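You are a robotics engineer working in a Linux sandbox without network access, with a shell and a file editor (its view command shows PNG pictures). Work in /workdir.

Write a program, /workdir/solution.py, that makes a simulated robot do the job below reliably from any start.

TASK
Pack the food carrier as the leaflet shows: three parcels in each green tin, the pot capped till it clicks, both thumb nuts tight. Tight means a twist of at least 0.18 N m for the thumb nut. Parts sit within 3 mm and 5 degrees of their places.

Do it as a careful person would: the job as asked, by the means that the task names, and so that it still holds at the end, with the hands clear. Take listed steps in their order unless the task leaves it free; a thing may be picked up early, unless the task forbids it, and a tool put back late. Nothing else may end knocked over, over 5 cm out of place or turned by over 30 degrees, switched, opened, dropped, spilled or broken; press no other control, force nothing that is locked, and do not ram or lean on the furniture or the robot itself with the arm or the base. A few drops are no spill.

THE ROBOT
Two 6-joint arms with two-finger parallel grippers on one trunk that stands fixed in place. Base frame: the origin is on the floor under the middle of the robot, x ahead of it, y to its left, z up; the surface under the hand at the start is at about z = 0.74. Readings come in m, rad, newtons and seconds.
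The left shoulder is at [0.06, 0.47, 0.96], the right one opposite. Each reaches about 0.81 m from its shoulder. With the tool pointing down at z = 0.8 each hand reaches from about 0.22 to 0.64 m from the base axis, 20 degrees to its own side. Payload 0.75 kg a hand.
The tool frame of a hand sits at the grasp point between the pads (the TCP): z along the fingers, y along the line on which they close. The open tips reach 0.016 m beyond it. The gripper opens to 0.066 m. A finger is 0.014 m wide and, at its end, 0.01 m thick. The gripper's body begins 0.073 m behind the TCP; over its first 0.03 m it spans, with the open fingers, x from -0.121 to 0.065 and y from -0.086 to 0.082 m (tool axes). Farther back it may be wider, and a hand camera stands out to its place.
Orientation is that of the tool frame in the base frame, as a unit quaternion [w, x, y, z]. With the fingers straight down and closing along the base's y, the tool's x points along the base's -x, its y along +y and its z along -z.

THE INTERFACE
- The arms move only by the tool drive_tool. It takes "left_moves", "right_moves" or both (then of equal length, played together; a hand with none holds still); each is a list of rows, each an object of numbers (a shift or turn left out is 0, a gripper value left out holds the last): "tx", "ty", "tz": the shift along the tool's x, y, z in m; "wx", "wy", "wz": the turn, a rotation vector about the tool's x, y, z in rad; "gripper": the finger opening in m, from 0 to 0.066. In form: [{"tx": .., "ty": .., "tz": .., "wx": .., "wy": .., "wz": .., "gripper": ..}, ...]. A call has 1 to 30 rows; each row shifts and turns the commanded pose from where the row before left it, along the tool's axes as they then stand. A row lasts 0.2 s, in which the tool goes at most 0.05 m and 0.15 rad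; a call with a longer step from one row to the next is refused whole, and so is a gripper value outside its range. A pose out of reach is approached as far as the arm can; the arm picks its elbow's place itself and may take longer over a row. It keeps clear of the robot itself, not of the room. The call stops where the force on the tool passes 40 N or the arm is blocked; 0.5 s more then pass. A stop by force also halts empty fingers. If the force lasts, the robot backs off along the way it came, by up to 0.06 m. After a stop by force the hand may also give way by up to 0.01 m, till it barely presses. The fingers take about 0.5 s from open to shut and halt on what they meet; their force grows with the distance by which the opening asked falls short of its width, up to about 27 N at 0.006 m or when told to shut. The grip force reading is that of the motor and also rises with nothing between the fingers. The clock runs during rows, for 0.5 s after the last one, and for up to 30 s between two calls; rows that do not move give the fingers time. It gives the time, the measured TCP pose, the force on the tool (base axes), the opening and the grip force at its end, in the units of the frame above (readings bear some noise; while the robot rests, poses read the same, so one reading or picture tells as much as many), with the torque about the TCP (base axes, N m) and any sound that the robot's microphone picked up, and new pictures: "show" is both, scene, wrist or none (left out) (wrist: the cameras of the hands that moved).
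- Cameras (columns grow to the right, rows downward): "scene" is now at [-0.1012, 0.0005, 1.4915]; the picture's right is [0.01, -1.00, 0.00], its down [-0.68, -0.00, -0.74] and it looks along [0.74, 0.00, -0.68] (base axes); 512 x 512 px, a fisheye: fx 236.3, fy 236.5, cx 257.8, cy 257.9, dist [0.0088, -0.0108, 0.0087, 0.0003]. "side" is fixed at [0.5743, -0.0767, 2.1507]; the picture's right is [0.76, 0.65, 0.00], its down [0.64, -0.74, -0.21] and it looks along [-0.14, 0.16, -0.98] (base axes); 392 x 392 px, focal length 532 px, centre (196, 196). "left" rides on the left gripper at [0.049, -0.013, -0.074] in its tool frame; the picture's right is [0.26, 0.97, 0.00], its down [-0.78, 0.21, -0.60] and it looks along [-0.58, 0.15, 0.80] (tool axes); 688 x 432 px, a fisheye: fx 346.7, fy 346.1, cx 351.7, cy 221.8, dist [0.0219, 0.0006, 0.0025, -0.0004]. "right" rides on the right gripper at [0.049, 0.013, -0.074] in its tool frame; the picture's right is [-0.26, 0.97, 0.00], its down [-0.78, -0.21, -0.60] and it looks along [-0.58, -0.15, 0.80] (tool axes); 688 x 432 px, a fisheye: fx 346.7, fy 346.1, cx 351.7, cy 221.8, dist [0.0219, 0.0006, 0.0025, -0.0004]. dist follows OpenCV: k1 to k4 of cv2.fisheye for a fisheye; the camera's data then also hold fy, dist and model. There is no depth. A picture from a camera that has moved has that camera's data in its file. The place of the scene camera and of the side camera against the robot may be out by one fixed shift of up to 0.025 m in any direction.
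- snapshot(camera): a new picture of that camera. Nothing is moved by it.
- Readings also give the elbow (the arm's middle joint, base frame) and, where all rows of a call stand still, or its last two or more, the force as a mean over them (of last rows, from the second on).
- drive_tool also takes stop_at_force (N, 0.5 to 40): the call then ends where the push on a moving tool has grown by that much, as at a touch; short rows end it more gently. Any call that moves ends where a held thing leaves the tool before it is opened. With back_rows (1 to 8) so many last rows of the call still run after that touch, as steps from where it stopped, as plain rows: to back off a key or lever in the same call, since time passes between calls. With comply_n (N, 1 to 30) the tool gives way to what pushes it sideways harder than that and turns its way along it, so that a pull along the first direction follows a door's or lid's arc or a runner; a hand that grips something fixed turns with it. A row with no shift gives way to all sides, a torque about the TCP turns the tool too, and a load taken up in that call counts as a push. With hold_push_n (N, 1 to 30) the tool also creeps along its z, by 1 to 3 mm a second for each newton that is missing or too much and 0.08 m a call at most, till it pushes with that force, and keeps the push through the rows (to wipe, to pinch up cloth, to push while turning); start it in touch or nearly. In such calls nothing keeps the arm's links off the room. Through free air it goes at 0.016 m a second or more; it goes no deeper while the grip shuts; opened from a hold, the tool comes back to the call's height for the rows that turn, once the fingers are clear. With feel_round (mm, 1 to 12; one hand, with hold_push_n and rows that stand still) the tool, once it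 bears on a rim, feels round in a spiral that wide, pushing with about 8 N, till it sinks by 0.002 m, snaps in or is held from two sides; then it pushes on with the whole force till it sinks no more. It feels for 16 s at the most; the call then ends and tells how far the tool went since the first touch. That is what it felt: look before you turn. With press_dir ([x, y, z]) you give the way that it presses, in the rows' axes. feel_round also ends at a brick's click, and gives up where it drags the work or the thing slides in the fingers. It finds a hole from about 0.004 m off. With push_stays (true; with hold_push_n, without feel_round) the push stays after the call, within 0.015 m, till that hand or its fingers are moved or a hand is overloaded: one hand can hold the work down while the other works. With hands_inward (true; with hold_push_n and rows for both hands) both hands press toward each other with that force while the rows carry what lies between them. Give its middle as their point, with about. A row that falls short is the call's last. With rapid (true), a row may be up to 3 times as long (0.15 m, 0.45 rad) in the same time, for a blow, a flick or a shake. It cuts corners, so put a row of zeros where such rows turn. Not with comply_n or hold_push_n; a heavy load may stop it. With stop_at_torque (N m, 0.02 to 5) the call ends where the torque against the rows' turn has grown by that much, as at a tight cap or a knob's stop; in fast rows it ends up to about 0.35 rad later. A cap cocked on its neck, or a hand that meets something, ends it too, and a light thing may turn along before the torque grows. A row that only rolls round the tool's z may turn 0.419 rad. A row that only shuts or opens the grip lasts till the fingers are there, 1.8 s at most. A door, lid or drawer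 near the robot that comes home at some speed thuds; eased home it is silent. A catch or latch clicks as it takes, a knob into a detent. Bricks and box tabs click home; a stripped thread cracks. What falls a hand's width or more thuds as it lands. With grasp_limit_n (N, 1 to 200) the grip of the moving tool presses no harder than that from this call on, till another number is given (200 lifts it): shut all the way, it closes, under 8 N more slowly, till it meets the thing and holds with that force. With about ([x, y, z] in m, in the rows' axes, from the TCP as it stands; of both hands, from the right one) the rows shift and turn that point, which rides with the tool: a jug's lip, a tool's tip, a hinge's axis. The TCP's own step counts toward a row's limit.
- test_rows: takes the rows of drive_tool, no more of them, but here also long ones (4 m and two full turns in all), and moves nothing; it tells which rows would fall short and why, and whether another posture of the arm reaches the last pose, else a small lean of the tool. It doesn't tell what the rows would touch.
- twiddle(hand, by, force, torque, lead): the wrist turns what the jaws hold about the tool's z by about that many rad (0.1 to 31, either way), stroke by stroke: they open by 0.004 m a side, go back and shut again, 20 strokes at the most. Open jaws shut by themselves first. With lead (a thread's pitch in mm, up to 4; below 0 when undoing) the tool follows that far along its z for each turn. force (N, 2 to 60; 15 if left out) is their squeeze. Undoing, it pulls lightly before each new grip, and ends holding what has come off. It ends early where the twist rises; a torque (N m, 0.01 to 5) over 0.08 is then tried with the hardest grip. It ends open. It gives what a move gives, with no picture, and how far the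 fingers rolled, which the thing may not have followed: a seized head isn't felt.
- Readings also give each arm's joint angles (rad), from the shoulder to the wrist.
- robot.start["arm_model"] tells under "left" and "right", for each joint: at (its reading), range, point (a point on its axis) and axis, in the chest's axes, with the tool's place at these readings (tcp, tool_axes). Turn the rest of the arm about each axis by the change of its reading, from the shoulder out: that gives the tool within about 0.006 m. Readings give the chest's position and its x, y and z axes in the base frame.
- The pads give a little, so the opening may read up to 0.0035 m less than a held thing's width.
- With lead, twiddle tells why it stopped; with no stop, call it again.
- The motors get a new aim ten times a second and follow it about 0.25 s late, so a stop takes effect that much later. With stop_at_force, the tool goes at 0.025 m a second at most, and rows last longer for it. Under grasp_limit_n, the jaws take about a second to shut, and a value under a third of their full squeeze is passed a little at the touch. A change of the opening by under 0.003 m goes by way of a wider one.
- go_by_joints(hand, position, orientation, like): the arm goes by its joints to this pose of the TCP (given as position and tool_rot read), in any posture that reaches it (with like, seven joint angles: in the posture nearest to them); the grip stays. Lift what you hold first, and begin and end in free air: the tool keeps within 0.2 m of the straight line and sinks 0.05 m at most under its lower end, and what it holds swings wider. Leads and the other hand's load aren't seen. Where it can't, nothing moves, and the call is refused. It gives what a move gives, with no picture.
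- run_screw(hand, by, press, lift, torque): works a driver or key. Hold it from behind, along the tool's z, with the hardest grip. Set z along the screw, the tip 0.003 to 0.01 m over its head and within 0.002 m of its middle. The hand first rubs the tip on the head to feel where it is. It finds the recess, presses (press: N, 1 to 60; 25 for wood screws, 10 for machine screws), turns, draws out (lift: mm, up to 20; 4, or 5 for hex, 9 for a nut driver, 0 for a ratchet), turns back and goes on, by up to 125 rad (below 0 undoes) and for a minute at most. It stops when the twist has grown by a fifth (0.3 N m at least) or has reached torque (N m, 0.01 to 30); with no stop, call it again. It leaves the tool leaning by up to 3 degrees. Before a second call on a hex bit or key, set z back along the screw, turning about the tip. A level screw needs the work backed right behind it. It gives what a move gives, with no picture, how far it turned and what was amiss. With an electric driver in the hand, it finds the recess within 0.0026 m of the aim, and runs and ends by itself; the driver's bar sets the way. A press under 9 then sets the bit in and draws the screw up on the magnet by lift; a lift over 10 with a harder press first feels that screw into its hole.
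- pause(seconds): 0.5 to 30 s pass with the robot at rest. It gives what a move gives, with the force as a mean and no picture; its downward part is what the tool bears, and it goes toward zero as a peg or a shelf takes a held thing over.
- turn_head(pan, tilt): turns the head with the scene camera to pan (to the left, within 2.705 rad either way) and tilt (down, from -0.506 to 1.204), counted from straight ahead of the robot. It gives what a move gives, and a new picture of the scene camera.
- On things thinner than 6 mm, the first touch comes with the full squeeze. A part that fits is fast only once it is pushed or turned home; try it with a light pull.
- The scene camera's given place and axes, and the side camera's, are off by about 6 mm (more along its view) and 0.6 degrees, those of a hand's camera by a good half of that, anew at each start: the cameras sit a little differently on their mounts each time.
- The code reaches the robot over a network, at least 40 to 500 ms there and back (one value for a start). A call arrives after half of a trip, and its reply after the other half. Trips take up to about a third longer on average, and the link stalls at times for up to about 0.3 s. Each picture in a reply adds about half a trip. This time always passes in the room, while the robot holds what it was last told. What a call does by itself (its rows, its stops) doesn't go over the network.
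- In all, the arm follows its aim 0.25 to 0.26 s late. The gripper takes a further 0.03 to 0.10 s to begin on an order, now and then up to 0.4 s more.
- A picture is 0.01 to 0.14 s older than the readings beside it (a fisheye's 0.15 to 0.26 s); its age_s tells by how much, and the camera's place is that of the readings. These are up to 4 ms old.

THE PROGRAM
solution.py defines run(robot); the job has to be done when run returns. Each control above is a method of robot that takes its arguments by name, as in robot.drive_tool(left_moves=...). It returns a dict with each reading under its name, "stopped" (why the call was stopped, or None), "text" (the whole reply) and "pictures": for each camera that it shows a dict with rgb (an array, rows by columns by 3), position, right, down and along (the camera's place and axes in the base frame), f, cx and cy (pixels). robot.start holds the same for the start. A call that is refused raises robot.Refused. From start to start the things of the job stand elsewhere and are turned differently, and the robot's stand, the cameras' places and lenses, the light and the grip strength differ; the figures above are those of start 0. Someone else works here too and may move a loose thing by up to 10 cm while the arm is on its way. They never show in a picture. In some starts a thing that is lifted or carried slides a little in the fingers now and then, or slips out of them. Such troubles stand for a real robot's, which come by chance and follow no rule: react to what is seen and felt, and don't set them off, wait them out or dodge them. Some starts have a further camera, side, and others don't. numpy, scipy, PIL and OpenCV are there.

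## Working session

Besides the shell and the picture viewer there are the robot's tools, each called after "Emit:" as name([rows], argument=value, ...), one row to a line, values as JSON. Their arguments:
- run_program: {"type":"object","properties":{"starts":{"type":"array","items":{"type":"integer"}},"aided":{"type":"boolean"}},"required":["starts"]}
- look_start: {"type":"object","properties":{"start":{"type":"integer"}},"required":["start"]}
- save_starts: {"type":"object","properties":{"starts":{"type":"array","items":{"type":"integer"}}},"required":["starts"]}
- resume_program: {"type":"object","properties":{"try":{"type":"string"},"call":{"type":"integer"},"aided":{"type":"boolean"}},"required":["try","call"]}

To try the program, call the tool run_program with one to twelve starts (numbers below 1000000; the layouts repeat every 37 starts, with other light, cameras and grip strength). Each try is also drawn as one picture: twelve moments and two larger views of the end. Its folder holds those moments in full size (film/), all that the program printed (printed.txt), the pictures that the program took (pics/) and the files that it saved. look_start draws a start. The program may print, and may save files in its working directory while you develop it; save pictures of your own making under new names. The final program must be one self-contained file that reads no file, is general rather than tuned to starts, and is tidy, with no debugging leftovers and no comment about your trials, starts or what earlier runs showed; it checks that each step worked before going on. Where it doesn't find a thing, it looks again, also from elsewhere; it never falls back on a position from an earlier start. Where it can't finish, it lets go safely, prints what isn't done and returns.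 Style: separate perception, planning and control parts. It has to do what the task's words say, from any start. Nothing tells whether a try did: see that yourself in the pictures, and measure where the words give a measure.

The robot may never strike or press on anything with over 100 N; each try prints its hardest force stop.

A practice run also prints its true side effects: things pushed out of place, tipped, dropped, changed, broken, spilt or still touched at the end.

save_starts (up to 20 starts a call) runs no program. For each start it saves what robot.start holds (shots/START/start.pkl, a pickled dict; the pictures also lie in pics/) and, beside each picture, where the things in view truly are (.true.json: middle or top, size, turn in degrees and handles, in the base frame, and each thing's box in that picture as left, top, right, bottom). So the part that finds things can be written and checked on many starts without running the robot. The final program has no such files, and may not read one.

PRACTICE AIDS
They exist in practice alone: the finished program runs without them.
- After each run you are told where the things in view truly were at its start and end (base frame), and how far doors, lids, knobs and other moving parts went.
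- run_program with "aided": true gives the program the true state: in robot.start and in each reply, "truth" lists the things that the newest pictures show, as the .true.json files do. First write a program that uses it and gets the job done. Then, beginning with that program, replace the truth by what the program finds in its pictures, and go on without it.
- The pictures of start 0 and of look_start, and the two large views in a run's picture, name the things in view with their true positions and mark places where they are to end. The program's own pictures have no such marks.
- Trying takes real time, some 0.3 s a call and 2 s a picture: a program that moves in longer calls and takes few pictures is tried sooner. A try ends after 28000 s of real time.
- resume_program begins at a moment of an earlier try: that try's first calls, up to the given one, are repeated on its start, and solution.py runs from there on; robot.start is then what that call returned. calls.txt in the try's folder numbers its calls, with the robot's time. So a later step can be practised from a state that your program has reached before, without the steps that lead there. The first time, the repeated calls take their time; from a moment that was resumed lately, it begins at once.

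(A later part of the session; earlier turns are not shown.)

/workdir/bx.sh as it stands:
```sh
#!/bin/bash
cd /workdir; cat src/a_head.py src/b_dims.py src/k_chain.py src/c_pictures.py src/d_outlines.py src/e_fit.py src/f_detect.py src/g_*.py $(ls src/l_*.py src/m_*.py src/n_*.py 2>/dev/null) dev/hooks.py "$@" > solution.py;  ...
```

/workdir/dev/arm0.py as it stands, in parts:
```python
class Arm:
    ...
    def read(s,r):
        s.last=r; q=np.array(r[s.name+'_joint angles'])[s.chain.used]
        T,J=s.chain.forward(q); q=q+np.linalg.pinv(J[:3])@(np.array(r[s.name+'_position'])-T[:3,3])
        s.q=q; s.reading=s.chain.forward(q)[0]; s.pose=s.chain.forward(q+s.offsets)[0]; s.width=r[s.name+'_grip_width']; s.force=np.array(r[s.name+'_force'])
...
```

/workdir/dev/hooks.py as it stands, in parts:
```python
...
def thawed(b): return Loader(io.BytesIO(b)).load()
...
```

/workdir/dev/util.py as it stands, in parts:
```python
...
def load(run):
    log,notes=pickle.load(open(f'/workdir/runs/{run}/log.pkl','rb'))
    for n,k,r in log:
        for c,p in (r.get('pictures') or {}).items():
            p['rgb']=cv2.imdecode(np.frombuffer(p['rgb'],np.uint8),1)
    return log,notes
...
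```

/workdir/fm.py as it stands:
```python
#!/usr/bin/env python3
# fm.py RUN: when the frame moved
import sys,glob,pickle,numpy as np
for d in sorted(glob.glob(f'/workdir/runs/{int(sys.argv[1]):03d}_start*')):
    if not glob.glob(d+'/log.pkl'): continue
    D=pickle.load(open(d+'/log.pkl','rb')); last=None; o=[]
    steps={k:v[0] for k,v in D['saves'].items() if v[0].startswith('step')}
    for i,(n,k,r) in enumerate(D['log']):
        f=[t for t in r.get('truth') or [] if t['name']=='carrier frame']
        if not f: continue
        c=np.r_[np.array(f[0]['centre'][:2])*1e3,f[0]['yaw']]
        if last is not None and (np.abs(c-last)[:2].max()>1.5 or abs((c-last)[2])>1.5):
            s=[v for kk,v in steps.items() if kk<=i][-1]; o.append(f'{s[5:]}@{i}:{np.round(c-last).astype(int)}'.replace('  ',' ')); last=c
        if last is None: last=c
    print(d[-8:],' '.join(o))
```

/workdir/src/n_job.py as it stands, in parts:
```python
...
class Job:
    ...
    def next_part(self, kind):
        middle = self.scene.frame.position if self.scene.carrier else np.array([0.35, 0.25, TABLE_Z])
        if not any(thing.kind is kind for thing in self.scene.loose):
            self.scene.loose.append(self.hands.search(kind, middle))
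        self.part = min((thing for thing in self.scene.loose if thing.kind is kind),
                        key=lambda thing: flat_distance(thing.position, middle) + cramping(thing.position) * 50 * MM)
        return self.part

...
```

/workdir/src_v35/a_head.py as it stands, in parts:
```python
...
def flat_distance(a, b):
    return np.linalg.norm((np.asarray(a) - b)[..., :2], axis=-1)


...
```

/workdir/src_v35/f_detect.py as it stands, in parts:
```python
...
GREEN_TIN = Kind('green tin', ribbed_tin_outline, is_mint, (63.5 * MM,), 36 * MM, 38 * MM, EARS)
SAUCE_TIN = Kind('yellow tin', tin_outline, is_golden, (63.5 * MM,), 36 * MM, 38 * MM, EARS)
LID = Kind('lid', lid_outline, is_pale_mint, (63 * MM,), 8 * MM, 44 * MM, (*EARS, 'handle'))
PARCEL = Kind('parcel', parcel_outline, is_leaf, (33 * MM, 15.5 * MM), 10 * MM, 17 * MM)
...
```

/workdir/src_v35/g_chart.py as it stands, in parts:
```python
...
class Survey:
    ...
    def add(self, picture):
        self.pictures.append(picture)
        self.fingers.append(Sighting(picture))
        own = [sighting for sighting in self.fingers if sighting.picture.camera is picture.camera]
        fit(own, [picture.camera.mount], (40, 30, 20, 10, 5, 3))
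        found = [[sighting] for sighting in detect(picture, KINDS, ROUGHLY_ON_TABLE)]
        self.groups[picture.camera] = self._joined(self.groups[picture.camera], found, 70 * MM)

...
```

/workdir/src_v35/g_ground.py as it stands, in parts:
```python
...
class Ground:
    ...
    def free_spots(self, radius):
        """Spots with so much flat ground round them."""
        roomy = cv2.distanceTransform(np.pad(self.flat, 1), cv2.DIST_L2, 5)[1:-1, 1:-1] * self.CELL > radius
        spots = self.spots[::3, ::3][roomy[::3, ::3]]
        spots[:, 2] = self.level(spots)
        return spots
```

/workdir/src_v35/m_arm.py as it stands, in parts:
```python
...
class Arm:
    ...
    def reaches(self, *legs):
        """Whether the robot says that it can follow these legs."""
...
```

```bash
cd /workdir && export OMP_NUM_THREADS=1 OPENBLAS_NUM_THREADS=1; cat src/g_ground.py; cat > /tmp/t5.py <<'E'
exec(open('/workdir/dev/env.py').read())
seen=set()
for f in sorted(glob.glob('/workdir/runs/03[1345]_start*/log.pkl'),reverse=True):
    st=int(f.split('start')[1].split('/')[0])
    if st%37 in seen: continue
    try: D=pickle.load(open(f,'rb'))
    except Exception: continue
    seen.add(st%37); out=[]
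    for c,(name,b) in D['saves'].items():
        kind={'step 1':GREEN_TIN,'step 5':GREEN_TIN,'step 9':SAUCE_TIN,'step 12':LID,'step 2':PARCEL}.get(name)
        if not kind: continue
        job=thawed(b); th=job.next_part(kind); s=job.hands.free_spots(th); R=job.hands.planner.reaches['left']
        d=flat_distance(s,R.shoulder) if len(s) else np.zeros(0)
        out.append(f'{name[5:]}:{len(s)}/{((d>.22)&(d<.55)).sum()}')
    print(st,st%37,*out)
E
python3 /tmp/t5.py
```

```text
# ======================================================================================
# Perception: the bare table, the tray and the leaflet
# ======================================================================================

class Ground:
    """Where the table is bare, and where the tray and the leaflet stand."""

    CELL = 4 * MM

    def __init__(self, pictures, things):
        (left, near), (right, far) = WORK_AREA
        x, y = np.mgrid[left:right:self.CELL, near:far:self.CELL]
        self.spots = np.stack([x, y, 0 * x + TABLE_Z], -1)
        bare, seen = np.zeros((2,) + x.shape)
        for picture in pictures:
            colours, clear = picture.sample(picture.project(self.spots))
            way = self.spots - picture.eye[:3, 3]
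            weight = clear * np.clip(2 + np.hypot(way[..., 0], way[..., 1]) / way[..., 2], 0, 1)
            bright, red, yellow = shades(colours)
            bare += weight * ((bright > 0.6) & (bright < min(1.25, 245 / picture.white.max())) & (np.abs(red) < 0.05) & (np.abs(yellow) < 0.08))
            seen += weight
        self.bare = bare / (seen + 0.05)
        self.leaflet = self._match(self._leaflet_pattern, np.arange(-6, 7, 2) * DEG)
        self.tray = self._match(self._tray_pattern, np.arange(0, 180, 3) * DEG)
        self.flat = self._flat_ground(things)

    @staticmethod
    def _leaflet_pattern(x, y):
        beside = np.abs(y) - LEAFLET_HALF_WIDTH
        before = (x < 0) & (x > -16 * MM) & (beside < 0)
        flanks = (x > 0) & (x < 40 * MM) & (beside > 0) & (beside < 24 * MM)
        return (x > 0) & (x < 40 * MM) & (beside < 0), before / before.sum() + flanks / flanks.sum()

    @staticmethod
    def _tray_pattern(x, y):
        outside = np.maximum(np.abs(x) - TRAY_HALF_SIZE[0], np.abs(y) - TRAY_HALF_SIZE[1])
        return (outside < 0) & (outside > -20 * MM), (outside > 0) & (outside < 12 * MM)

    def _match(self, pattern, yaws):
        """The pose at which a pattern's inside is covered and its outside is bare."""
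        x, y = np.mgrid[-60:61, -60:61] * -self.CELL
        best = (-np.inf, None)
        for yaw in yaws:
            inside, outside = pattern(x * np.cos(yaw) + y * np.sin(yaw), y * np.cos(yaw) - x * np.sin(yaw))
            score = fftconvolve(self.bare, outside / outside.sum() - inside / inside.sum(), 'same')
            if score.max() > best[0]:
                best = (score.max(), upright(*self.spots.reshape(-1, 3)[score.argmax()], yaw))
        self.scores = getattr(self, 'scores', []) + [round(float(best[0]), 2)]  #dev
        return best[1]

    def behind_leaflet(self, points):
        x, y, _ = np.moveaxis(apply(inverse(self.leaflet), points), -1, 0)
        return (x > 0) & (np.abs(y) < LEAFLET_HALF_WIDTH + 0.4 * np.maximum(x - 40 * MM, 0))

    def inside_tray(self, points):
        """How far these points lie within the tray's outer edge."""
        return (TRAY_HALF_SIZE - np.abs(apply(inverse(self.tray), points)[..., :2])).min(-1)

    def level(self, points):
        return np.where(self.inside_tray(points) > 0, TRAY_FLOOR_Z, TABLE_Z)

    def _flat_ground(self, things):
        """Where there is nothing but the table or the tray's floor, once these things are out of the way."""
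        flat = self.bare > 0.4
        for thing in things:
            flat |= flat_distance(self.spots, thing.position) < max(thing.kind.half_size) + 0.5 * min(thing.kind.height, 40 * MM) + 8 * MM
        inside = self.inside_tray(self.spots)
        flat = ((flat & (inside < -4 * MM)) | (inside > 12 * MM)) & ~self.behind_leaflet(self.spots)
        return cv2.medianBlur(flat.astype(np.uint8), 3)

    def is_flat(self, points):
        cells = np.rint((points[..., :2] - WORK_AREA[0]) / self.CELL).astype(int).clip(0, np.array(self.flat.shape) - 1)
        return self.flat[cells[..., 0], cells[..., 1]] > 0

    def free_spots(self, radius):
        """Spots with so much flat ground round them."""
        roomy = cv2.distanceTransform(np.pad(self.flat, 1), cv2.DIST_L2, 5)[1:-1, 1:-1] * self.CELL > radius
        spots = self.spots[::3, ::3][roomy[::3, ::3]]
        spots[:, 2] = self.level(spots)
        return spots
398 28 1:110/32 2:994/294 5:341/236 9:449/268 12:671/269
382 12 1:283/133 2:1139/465 5:401/241 9:505/345 12:618/354
380 10 1:106/52 2:871/335 5:199/133
376 6 1:188/82 2:1007/319 5:299/193 9:408/225 12:528/231
375 5 1:165/103 2:973/390 5:279/217 9:484/267 12:638/266
370 0 1:90/24 2:835/250 5:237/160 9:385/213 12:509/225Traceback (most recent call last):
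  File "/workdir/src/m_arm.py", line 98, in reaches
    reply = self.robot.test_rows(**{f'{self.name}_moves': self._rows([commands[k] for k in picks])})
            ^^^^^^^^^^^^^^^^^^^^
AttributeError: 'NoneType' object has no attribute 'test_rows'

During handling of the above exception, another exception occurred:

Traceback (most recent call last):
  File "/tmp/t5.py", line 12, in <module>
    job=thawed(b); th=job.next_part(kind); s=job.hands.free_spots(th); R=job.hands.planner.reaches['left']
                      ~~~~~~~~~~~~~^^^^^^
  File "/workdir/src/n_job.py", line 43, in next_part
    self.scene.loose.append(self.hands.search(kind, middle))
                            ~~~~~~~~~~~~~~~~~^^^^^^^^^^^^^^
  File "/workdir/src/n_handle.py", line 165, in search
    views = [view for view in views[:2] if self.way_to(view, WIDEST_OPENING)]
                                           ~~~~~~~~~~~^^^^^^^^^^^^^^^^^^^^^^
  File "/workdir/src/n_handle.py", line 116, in way_to
    if arm.reaches(*legs):
       ~~~~~~~~~~~^^^^^^^
  File "/workdir/src/m_arm.py", line 99, in reaches
    except (Trouble, self.robot.Refused):
                     ^^^^^^^^^^^^^^^^^^
AttributeError: 'NoneType' object has no attribute 'Refused'
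```

```bash
cd /workdir && ./bx.sh
```

```text
(no output)
```

Emit:
run_program(starts=[417,434,436,438,439,440,441,443], aided=true)

```text
start 417: the program ran to its end; ended at 1912 s after 1053 calls; force stops 0; side effects: none; picture: runs/037_start417/film.png
truly, at the start (base frame, m): carrier frame middle [0.375, 0.319, 0.809], turned -88.0 degrees; ribbed tin middle [0.409, 0.57, 0.759], turned -90.0 degrees; steamed leaf parcel middle [0.334, 0.113, 0.753], turned -94.0 degrees; steamed leaf parcel middle [0.393, 0.106, 0.753], turned -101.0 degrees; steamed leaf parcel middle [0.453, 0.099, 0.753], turned -95.0 degrees; ribbed tin middle [0.615, 0.61, 0.759], turned -112.0 degrees; steamed leaf parcel middle [0.356, 0.02, 0.753], turned 43.0 degrees; steamed leaf parcel middle [0.542, -0.031, 0.749], turned -12.0 degrees; steamed leaf parcel middle [0.641, -0.037, 0.749], turned -85.0 degrees; sauce tin middle [0.565, 0.352, 0.759], turned -88.0 degrees; chilli paste pot middle [0.342, -0.109, 0.753], turned 10.0 degrees; carrier lid middle [0.586, 0.125, 0.762], turned -90.0 degrees; pot cap middle [0.503, -0.148, 0.745], turned 22.0 degrees; thumb nut middle [0.657, -0.163, 0.748], turned -70.0 degrees; thumb nut middle [0.469, -0.217, 0.748], turned 156.0 degrees; noodle dish middle [0.364, -0.49, 0.754], turned -90.0 degrees
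truly, at the end (base frame, m): carrier frame middle [0.373, 0.318, 0.809], turned -90.0 degrees; ribbed tin middle [0.372, 0.318, 0.766], turned -90.0 degrees; steamed leaf parcel middle [0.372, 0.32, 0.76], turned -89.0 degrees; steamed leaf parcel middle [0.407, 0.319, 0.76], turned -90.0 degrees; steamed leaf parcel middle [0.338, 0.318, 0.76], turned -90.0 degrees; ribbed tin middle [0.372, 0.319, 0.804], turned -90.0 degrees; steamed leaf parcel middle [0.371, 0.319, 0.798], turned -89.0 degrees; steamed leaf parcel middle [0.406, 0.318, 0.798], turned 90.0 degrees; steamed leaf parcel middle [0.338, 0.319, 0.798], turned -89.0 degrees; sauce tin middle [0.373, 0.319, 0.842], turned -90.0 degrees; chilli paste pot middle [0.372, 0.318, 0.84], turned -26.0 degrees; carrier lid middle [0.373, 0.319, 0.883], turned 91.0 degrees; pot cap middle [0.372, 0.318, 0.851], turned 99.0 degrees; thumb nut middle [0.372, 0.397, 0.874], turned 94.0 degrees; thumb nut middle [0.374, 0.239, 0.874], turned -26.0 degrees; press cradle middle [0.4, -0.34, 0.748], turned -90.0 degrees
The carrier is packed: the cap has clicked and both thumb nuts are tight.

start 434: the program ran to its end; ended at 1671 s after 873 calls; force stops 0; side effects: none; picture: runs/037_start434/film.png
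truly, at the start (base frame, m): carrier frame middle [0.387, 0.209, 0.809], turned -82.0 degrees; ribbed tin middle [0.377, 0.455, 0.759], turned -92.0 degrees; steamed leaf parcel middle [0.32, -0.01, 0.753], turned -83.0 degrees; steamed leaf parcel middle [0.379, -0.006, 0.753], turned -90.0 degrees; steamed leaf parcel middle [0.439, -0.003, 0.753], turned -84.0 degrees; ribbed tin middle [0.597, 0.465, 0.759], turned 132.0 degrees; steamed leaf parcel middle [0.362, -0.106, 0.753], turned 177.0 degrees; steamed leaf parcel middle [0.447, -0.111, 0.753], turned 102.0 degrees; steamed leaf parcel middle [0.531, -0.317, 0.749], turned -85.0 degrees; sauce tin middle [0.561, 0.211, 0.759], turned -87.0 degrees; chilli paste pot middle [0.317, -0.227, 0.753], turned -71.0 degrees; carrier lid middle [0.571, -0.023, 0.762], turned -89.0 degrees; pot cap middle [0.412, -0.216, 0.745], turned -119.0 degrees; thumb nut middle [0.494, -0.25, 0.748], turned 86.0 degrees; thumb nut middle [0.639, -0.253, 0.748], turned -18.0 degrees; parcel tray middle [0.382, -0.053, 0.745], turned -86.0 degrees
truly, at the end (base frame, m): carrier frame middle [0.376, 0.19, 0.809], turned -52.0 degrees; ribbed tin middle [0.376, 0.19, 0.766], turned 128.0 degrees; steamed leaf parcel middle [0.403, 0.213, 0.76], turned -52.0 degrees; steamed leaf parcel middle [0.376, 0.191, 0.76], turned -52.0 degrees; steamed leaf parcel middle [0.35, 0.17, 0.76], turned -52.0 degrees; ribbed tin middle [0.375, 0.189, 0.804], turned 128.0 degrees; steamed leaf parcel middle [0.373, 0.191, 0.798], turned -52.0 degrees; steamed leaf parcel middle [0.401, 0.212, 0.798], turned 128.0 degrees; steamed leaf parcel middle [0.348, 0.169, 0.798], turned -52.0 degrees; sauce tin middle [0.375, 0.19, 0.842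], turned 128.0 degrees; chilli paste pot middle [0.375, 0.191, 0.84], turned -108.0 degrees; carrier lid middle [0.376, 0.19, 0.883], turned -52.0 degrees; pot cap middle [0.375, 0.191, 0.851], turned -126.0 degrees; thumb nut middle [0.424, 0.127, 0.878], turned -80.0 degrees; thumb nut middle [0.639, -0.253, 0.748], turned -18.0 degrees; press cradle middle [0.4, -0.49, 0.748], turned -90.0 degrees
Stopped, since no thumb nut can be found. Not done: the first thumb nut, a look at the carrier, the second thumb nut, tightening the first nut, tightening the second nut.

start 436: the program ran to its end; ended at 1757 s after 883 calls; force stops 0; side effects: none; picture: runs/037_start436/film.png
truly, at the start (base frame, m): carrier frame middle [0.333, 0.356, 0.809], turned -99.0 degrees; ribbed tin middle [0.302, 0.593, 0.759], turned -90.0 degrees; steamed leaf parcel middle [0.27, 0.136, 0.753], turned -81.0 degrees; steamed leaf parcel middle [0.371, 0.153, 0.753], turned 73.0 degrees; steamed leaf parcel middle [0.417, -0.036, 0.749], turned -177.0 degrees; ribbed tin middle [0.512, 0.595, 0.759], turned -162.0 degrees; steamed leaf parcel middle [0.28, 0.042, 0.753], turned -87.0 degrees; steamed leaf parcel middle [0.34, 0.049, 0.753], turned -80.0 degrees; steamed leaf parcel middle [0.293, -0.082, 0.749], turned 59.0 degrees; sauce tin middle [0.512, 0.344, 0.759], turned -85.0 degrees; chilli paste pot middle [0.465, -0.121, 0.753], turned 107.0 degrees; carrier lid middle [0.526, 0.109, 0.762], turned -95.0 degrees; pot cap middle [0.369, -0.201, 0.745], turned -169.0 degrees; thumb nut middle [0.64, -0.117, 0.748], turned -37.0 degrees; thumb nut middle [0.278, -0.182, 0.748], turned 120.0 degrees; parcel tray middle [0.334, 0.096, 0.745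], turned -84.0 degrees
truly, at the end (base frame, m): carrier frame middle [0.324, 0.356, 0.809], turned -102.0 degrees; ribbed tin middle [0.324, 0.355, 0.766], turned -102.0 degrees; steamed leaf parcel middle [0.358, 0.347, 0.76], turned -102.0 degrees; steamed leaf parcel middle [0.323, 0.356, 0.76], turned 79.0 degrees; steamed leaf parcel middle [0.357, 0.348, 0.798], turned -103.0 degrees; ribbed tin middle [0.323, 0.356, 0.804], turned -102.0 degrees; steamed leaf parcel middle [0.324, 0.354, 0.798], turned -101.0 degrees; steamed leaf parcel middle [0.29, 0.362, 0.76], turned -102.0 degrees; steamed leaf parcel middle [0.289, 0.362, 0.798], turned -101.0 degrees; sauce tin middle [0.324, 0.355, 0.842], turned 78.0 degrees; chilli paste pot middle [0.323, 0.355, 0.84], turned -45.0 degrees; carrier lid middle [0.324, 0.356, 0.883], turned 78.0 degrees; thumb nut middle [0.34, 0.433, 0.874], turned -48.0 degrees; thumb nut middle [0.308, 0.278, 0.874], turned 59.0 degrees; press cradle middle [0.35, -0.34, 0.748], turned -90.0 degrees; noodle dish middle [0.314, -0.49, 0.754], turned -90.0 degrees
The carrier is packed: the cap has clicked and both thumb nuts are tight.

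start 438: the program ran to its end; ended at 1731 s after 994 calls; force stops 0; side effects: none; picture: runs/037_start438/film.png
truly, at the start (base frame, m): carrier frame middle [0.288, 0.238, 0.809], turned -84.0 degrees; ribbed tin middle [0.267, 0.479, 0.759], turned -98.0 degrees; steamed leaf parcel middle [0.472, -0.096, 0.749], turned -2.0 degrees; steamed leaf parcel middle [0.274, -0.221, 0.749], turned -132.0 degrees; steamed leaf parcel middle [0.359, 0.027, 0.753], turned -88.0 degrees; ribbed tin middle [0.544, 0.524, 0.759], turned -131.0 degrees; steamed leaf parcel middle [0.239, -0.067, 0.753], turned -93.0 degrees; steamed leaf parcel middle [0.438, -0.325, 0.749], turned -25.0 degrees; steamed leaf parcel middle [0.359, -0.067, 0.753], turned -92.0 degrees; sauce tin middle [0.464, 0.245, 0.759], turned -90.0 degrees; chilli paste pot middle [0.28, -0.311, 0.753], turned -11.0 degrees; carrier lid middle [0.486, 0.025, 0.762], turned -90.0 degrees; pot cap middle [0.426, -0.215, 0.745], turned -25.0 degrees; thumb nut middle [0.571, -0.235, 0.748], turned 157.0 degrees; thumb nut middle [0.501, -0.175, 0.748], turned -79.0 degrees; leaflet middle [0.651, 0.17, 0.873], turned -90.0 degrees
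truly, at the end (base frame, m): carrier frame middle [0.278, 0.236, 0.809], turned -87.0 degrees; ribbed tin middle [0.277, 0.236, 0.766], turned -87.0 degrees; steamed leaf parcel middle [0.244, 0.233, 0.76], turned -87.0 degrees; steamed leaf parcel middle [0.278, 0.236, 0.798], turned 93.0 degrees; steamed leaf parcel middle [0.276, 0.236, 0.76], turned -88.0 degrees; ribbed tin middle [0.279, 0.236, 0.804], turned 93.0 degrees; steamed leaf parcel middle [0.313, 0.237, 0.798], turned -87.0 degrees; steamed leaf parcel middle [0.245, 0.234, 0.798], turned -88.0 degrees; steamed leaf parcel middle [0.312, 0.237, 0.76], turned -87.0 degrees; sauce tin middle [0.278, 0.236, 0.842], turned -86.0 degrees; chilli paste pot middle [0.279, 0.236, 0.84], turned -143.0 degrees; carrier lid middle [0.278, 0.235, 0.883], turned 93.0 degrees; pot cap middle [0.279, 0.236, 0.851], turned -103.0 degrees; thumb nut middle [0.274, 0.315, 0.874], turned 106.0 degrees; thumb nut middle [0.282, 0.157, 0.874], turned 141.0 degrees; press cradle middle [0.3, -0.44, 0.748], turned -90.0 degrees
The carrier is packed: the cap has clicked and both thumb nuts are tight.

start 439: the program ran to its end; ended at 2151 s after 1045 calls; force stops 0; side effects: none; picture: runs/037_start439/film.png
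truly, at the start (base frame, m): carrier frame middle [0.362, 0.139, 0.809], turned -90.0 degrees; ribbed tin middle [0.355, 0.375, 0.759], turned -91.0 degrees; steamed leaf parcel middle [0.339, -0.023, 0.753], turned -87.0 degrees; steamed leaf parcel middle [0.37, -0.353, 0.749], turned -32.0 degrees; steamed leaf parcel middle [0.459, -0.023, 0.753], turned -88.0 degrees; ribbed tin middle [0.613, 0.453, 0.759], turned -84.0 degrees; steamed leaf parcel middle [0.55, -0.297, 0.749], turned 124.0 degrees; steamed leaf parcel middle [0.427, -0.243, 0.749], turned 64.0 degrees; steamed leaf parcel middle [0.392, -0.106, 0.753], turned -16.0 degrees; sauce tin middle [0.544, 0.206, 0.759], turned -81.0 degrees; chilli paste pot middle [0.343, -0.239, 0.753], turned 121.0 degrees; carrier lid middle [0.586, -0.025, 0.762], turned -90.0 degrees; pot cap middle [0.634, -0.202, 0.745], turned 63.0 degrees; thumb nut middle [0.451, -0.38, 0.748], turned 104.0 degrees; thumb nut middle [0.705, -0.223, 0.748], turned -54.0 degrees; parcel tray middle [0.399, -0.07, 0.745], turned -90.0 degrees
truly, at the end (base frame, m): carrier frame middle [0.342, 0.132, 0.809], turned -94.0 degrees; ribbed tin middle [0.343, 0.131, 0.766], turned 86.0 degrees; steamed leaf parcel middle [0.342, 0.133, 0.76], turned 86.0 degrees; steamed leaf parcel middle [0.308, 0.135, 0.798], turned -94.0 degrees; steamed leaf parcel middle [0.309, 0.133, 0.76], turned -94.0 degrees; ribbed tin middle [0.342, 0.132, 0.804], turned -94.0 degrees; steamed leaf parcel middle [0.376, 0.129, 0.798], turned 85.0 degrees; steamed leaf parcel middle [0.341, 0.132, 0.798], turned -95.0 degrees; steamed leaf parcel middle [0.378, 0.129, 0.76], turned -94.0 degrees; sauce tin middle [0.342, 0.132, 0.842],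 turned 86.0 degrees; chilli paste pot middle [0.342, 0.132, 0.84], turned 9.0 degrees; carrier lid middle [0.342, 0.132, 0.883], turned -94.0 degrees; pot cap middle [0.342, 0.132, 0.851], turned 78.0 degrees; thumb nut middle [0.348, 0.21, 0.874], turned 50.0 degrees; thumb nut middle [0.336, 0.053, 0.874], turned 167.0 degrees; press cradle middle [0.4, -0.49, 0.748], turned -90.0 degrees
The carrier is packed: the cap has clicked and both thumb nuts are tight.

start 440: the program ran to its end; ended at 1880 s after 943 calls; force stops 0; side effects: none; picture: runs/037_start440/film.png
truly, at the start (base frame, m): carrier frame middle [0.346, 0.27, 0.809], turned -90.0 degrees; ribbed tin middle [0.327, 0.499, 0.759], turned -87.0 degrees; steamed leaf parcel middle [0.409, -0.167, 0.749], turned -30.0 degrees; steamed leaf parcel middle [0.378, 0.016, 0.753], turned -17.0 degrees; steamed leaf parcel middle [0.611, -0.147, 0.749], turned 107.0 degrees; ribbed tin middle [0.493, 0.472, 0.759], turned -84.0 degrees; steamed leaf parcel middle [0.282, -0.065, 0.753], turned -93.0 degrees; steamed leaf parcel middle [0.332, 0.107, 0.749], turned 168.0 degrees; steamed leaf parcel middle [0.388, -0.071, 0.753], turned -54.0 degrees; sauce tin middle [0.511, 0.251, 0.759], turned -90.0 degrees; chilli paste pot middle [0.369, -0.28, 0.753], turned -58.0 degrees; carrier lid middle [0.529, 0.017, 0.762], turned -87.0 degrees; pot cap middle [0.57, -0.259, 0.745], turned -143.0 degrees; thumb nut middle [0.48, -0.214, 0.748], turned -123.0 degrees; thumb nut middle [0.326, -0.202, 0.748], turned -102.0 degrees; parcel tray middle [0.342, -0.018, 0.745], turned -90.0 degrees
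truly, at the end (base frame, m): carrier frame middle [0.338, 0.271, 0.809], turned -91.0 degrees; ribbed tin middle [0.339, 0.271, 0.766], turned 89.0 degrees; steamed leaf parcel middle [0.305, 0.271, 0.76], turned -91.0 degrees; steamed leaf parcel middle [0.373, 0.271, 0.798], turned 87.0 degrees; ribbed tin middle [0.339, 0.271, 0.804], turned 89.0 degrees; steamed leaf parcel middle [0.372, 0.271, 0.76], turned 89.0 degrees; steamed leaf parcel middle [0.338, 0.27, 0.76], turned -92.0 degrees; steamed leaf parcel middle [0.339, 0.272, 0.798], turned -91.0 degrees; sauce tin middle [0.339, 0.271, 0.842], turned 89.0 degrees; chilli paste pot middle [0.34, 0.271, 0.84], turned -105.0 degrees; carrier lid middle [0.338, 0.271, 0.883], turned 89.0 degrees; pot cap middle [0.34, 0.271, 0.851], turned -149.0 degrees; thumb nut middle [0.339, 0.35, 0.874], turned 110.0 degrees; thumb nut middle [0.336, 0.192, 0.874], turned 39.0 degrees; press cradle middle [0.35, -0.44, 0.748], turned -90.0 degrees; press leg middle [0.504, -0.425, 0.79], turned -90.0 degrees
The carrier is packed: the cap has clicked and both thumb nuts are tight.

start 441: the program ran to its end; ended at 2413 s after 1342 calls; force stops 0; side effects: none; picture: runs/037_start441/film.png
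truly, at the start (base frame, m): carrier frame middle [0.328, 0.148, 0.809], turned -82.0 degrees; ribbed tin middle [0.358, 0.408, 0.759], turned -93.0 degrees; steamed leaf parcel middle [0.318, -0.133, 0.753], turned -120.0 degrees; steamed leaf parcel middle [0.346, -0.043, 0.753], turned -102.0 degrees; steamed leaf parcel middle [0.366, -0.25, 0.749], turned -90.0 degrees; ribbed tin middle [0.577, 0.432, 0.759], turned -163.0 degrees; steamed leaf parcel middle [0.347, -0.377, 0.749], turned -24.0 degrees; steamed leaf parcel middle [0.443, -0.362, 0.749], turned 121.0 degrees; steamed leaf parcel middle [0.436, -0.25, 0.749], turned 42.0 degrees; sauce tin middle [0.505, 0.161, 0.759], turned -88.0 degrees; chilli paste pot middle [0.291, -0.27, 0.753], turned -87.0 degrees; carrier lid middle [0.536, -0.075, 0.762], turned -90.0 degrees; pot cap middle [0.593, -0.266, 0.745], turned -120.0 degrees; thumb nut middle [0.635, -0.336, 0.748], turned -102.0 degrees; thumb nut middle [0.651, -0.177, 0.748], turned 171.0 degrees; parcel tray middle [0.34, -0.09, 0.745], turned -98.0 degrees
truly, at the end (base frame, m): carrier frame middle [0.325, 0.152, 0.809], turned -82.0 degrees; ribbed tin middle [0.325, 0.152, 0.766], turned 98.0 degrees; steamed leaf parcel middle [0.29, 0.147, 0.76], turned -82.0 degrees; steamed leaf parcel middle [0.325, 0.152, 0.76], turned -82.0 degrees; steamed leaf parcel middle [0.359, 0.158, 0.76], turned -82.0 degrees; ribbed tin middle [0.325, 0.152, 0.804], turned 98.0 degrees; steamed leaf parcel middle [0.36, 0.159, 0.798], turned -82.0 degrees; steamed leaf parcel middle [0.292, 0.148, 0.798], turned -82.0 degrees; steamed leaf parcel middle [0.325, 0.154, 0.798], turned -83.0 degrees; sauce tin middle [0.325, 0.153, 0.842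], turned 98.0 degrees; chilli paste pot middle [0.326, 0.153, 0.84], turned -168.0 degrees; carrier lid middle [0.325, 0.152, 0.883], turned 98.0 degrees; pot cap middle [0.326, 0.153, 0.851], turned -103.0 degrees; thumb nut middle [0.313, 0.23, 0.874], turned 45.0 degrees; thumb nut middle [0.336, 0.074, 0.874], turned -16.0 degrees; flower stamp middle [0.294, 0.645, 0.748], turned -90.0 degrees
The carrier is packed: the cap has clicked and both thumb nuts are tight.

start 443: the program ran to its end; ended at 1560 s after 909 calls; force stops 0; side effects: none; picture: runs/037_start443/film.png
truly, at the start (base frame, m): carrier frame middle [0.33, 0.27, 0.809], turned -92.0 degrees; ribbed tin middle [0.331, 0.493, 0.759], turned -99.0 degrees; steamed leaf parcel middle [0.289, 0.01, 0.753], turned -87.0 degrees; steamed leaf parcel middle [0.493, -0.254, 0.749], turned 82.0 degrees; steamed leaf parcel middle [0.368, 0.013, 0.753], turned -72.0 degrees; ribbed tin middle [0.546, 0.508, 0.759], turned 111.0 degrees; steamed leaf parcel middle [0.29, -0.084, 0.753], turned -93.0 degrees; steamed leaf parcel middle [0.587, -0.126, 0.749], turned 74.0 degrees; steamed leaf parcel middle [0.483, -0.122, 0.749], turned 88.0 degrees; sauce tin middle [0.506, 0.282, 0.759], turned -92.0 degrees; chilli paste pot middle [0.282, -0.234, 0.753], turned -82.0 degrees; carrier lid middle [0.529, 0.028, 0.762], turned -90.0 degrees; pot cap middle [0.409, -0.203, 0.745], turned -92.0 degrees; thumb nut middle [0.33, -0.316, 0.748], turned 22.0 degrees; thumb nut middle [0.345, -0.258, 0.748], turned 143.0 degrees; parcel tray middle [0.349, -0.037, 0.745], turned -90.0 degrees
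truly, at the end (base frame, m): carrier frame middle [0.327, 0.271, 0.809], turned -94.0 degrees; ribbed tin middle [0.327, 0.271, 0.766], turned -94.0 degrees; steamed leaf parcel middle [0.362, 0.268, 0.76], turned -94.0 degrees; steamed leaf parcel middle [0.292, 0.273, 0.798], turned 85.0 degrees; steamed leaf parcel middle [0.327, 0.271, 0.76], turned -95.0 degrees; ribbed tin middle [0.327, 0.272, 0.804], turned 86.0 degrees; steamed leaf parcel middle [0.293, 0.274, 0.76], turned 86.0 degrees; steamed leaf parcel middle [0.361, 0.27, 0.798], turned 86.0 degrees; steamed leaf parcel middle [0.326, 0.272, 0.798], turned -94.0 degrees; sauce tin middle [0.328, 0.271, 0.842], turned 86.0 degrees; chilli paste pot middle [0.327, 0.27, 0.84], turned -136.0 degrees; carrier lid middle [0.328, 0.272, 0.883], turned 86.0 degrees; pot cap middle [0.327, 0.27, 0.851], turned 0.0 degrees; thumb nut middle [0.333, 0.35, 0.874], turned -86.0 degrees; thumb nut middle [0.322, 0.193, 0.874], turned -107.0 degrees; press cradle middle [0.35, -0.44, 0.748], turned -90.0 degrees
The carrier is packed: the cap has clicked and both thumb nuts are tight.
```

```bash
cd /workdir && ./sm.py 037 | cut -c1-200; ./fm.py 037 | cut -c1-420
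```

```text
== 037_start417 1054 calls; pulls 2 slides 1 rethread 0
    120 TROUBLE the parcel has slipped out of the fingers
    202 TROUBLE the parcel has slipped out of the fingers
    387 TROUBLE the fingertips cannot get at the parcel
    657 TROUBLE the thumb nut has slipped out of the fingers
    frame moved 2mm -2deg; 2.0 1.0 1.0 1.0 1.4 1.0
== 037_start434 874 calls; pulls 0 slides 2 rethread 0
    410 TROUBLE the parcel is not where it was
    433 TROUBLE the parcel has slipped out of the fingers
    789 TROUBLE the thumb nut is not where it was
    frame moved 22mm 30deg; 1.6 1.0 2.2 2.8 2.1 1.7
== 037_start436 884 calls; pulls 0 slides 0 rethread 0
    frame moved 9mm -3deg; 0.8 1.4 0.4 0.8 2.2 1.3
== 037_start438 995 calls; pulls 1 slides 1 rethread 0
    frame moved 10mm -3deg; 2.3 1.0 0.8 1.0 1.3 1.0
== 037_start439 1046 calls; pulls 0 slides 0 rethread 0
    928 TROUBLE the thumb nut is not where it was
    frame moved 21mm -4deg; 2.2 1.0 0.4 1.1 1.1 1.0
== 037_start440 944 calls; pulls 0 slides 0 rethread 0
    frame moved 8mm -1deg; 1.2 2.1 1.4 2.6 1.2 1.0
== 037_start441 1343 calls; pulls 0 slides 4 rethread 6
    173 TROUBLE the parcel has slipped out of the fingers
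    359 TROUBLE the green tin does not go over the rods
    516 TROUBLE the parcel has slipped out of the fingers
    982 TROUBLE the thumb nut has slipped out of the fingers
    1012 TROUBLE the thumb nut has slipped out of the fingers
    frame moved 5mm 0deg; 0.4 0.0 1.3 2.2 1.9 2.0
== 037_start443 910 calls; pulls 0 slides 0 rethread 0
    frame moved 3mm -2deg; 0.6 0.0 1.1 1.4 1.0 1.0
start417 16@968:[-2 0 -1]
start434 13@763:[-1 -2 -1] 13@782:[-2 -2 -3] 13@788:[-10 -15 33] 13@791:[2 0 1]
start436 8@351:[-1 0 -2] 13@602:[-2 -1 -1] 13@629:[-1 -1 -2] 15@709:[-1 1 2] 15@744:[-1 2 1] 16@794:[-2 -2 -1]
start438 13@693:[-2 -2 -3] 13@715:[-2 -1 -1] 15@819:[-2 0 0] 15@844:[-1 1 2] 16@905:[-1 -1 -2] 17@963:[-2 0 1]
start439 3@188:[-2 0 0] 13@696:[ 0 0 -2] 13@719:[-2 -2 -2] 13@732:[-3 -2 -1] 13@745:[-3 -1 -2] 15@830:[-1 0 -2] 15@870:[-1 2 2] 16@921:[-2 -1 -2] 16@927:[-4 -3 5] 16@977:[-1 -1 -2] 17@1026:[-1 1 2]
start440 7@356:[-2 -1 -1] 15@765:[-2 1 0] 15@797:[-1 2 2] 16@862:[-2 -1 -2]
start441 13@920:[ 0 -2 1] 15@1164:[-1 2 0] 15@1171:[ 0 4 -1] 15@1220:[-1 1 2] 16@1291:[-1 -1 -2]
start443 15@737:[ 0 0 -3] 15@777:[-1 2 2] 17@890:[-2 -1 -1]
```

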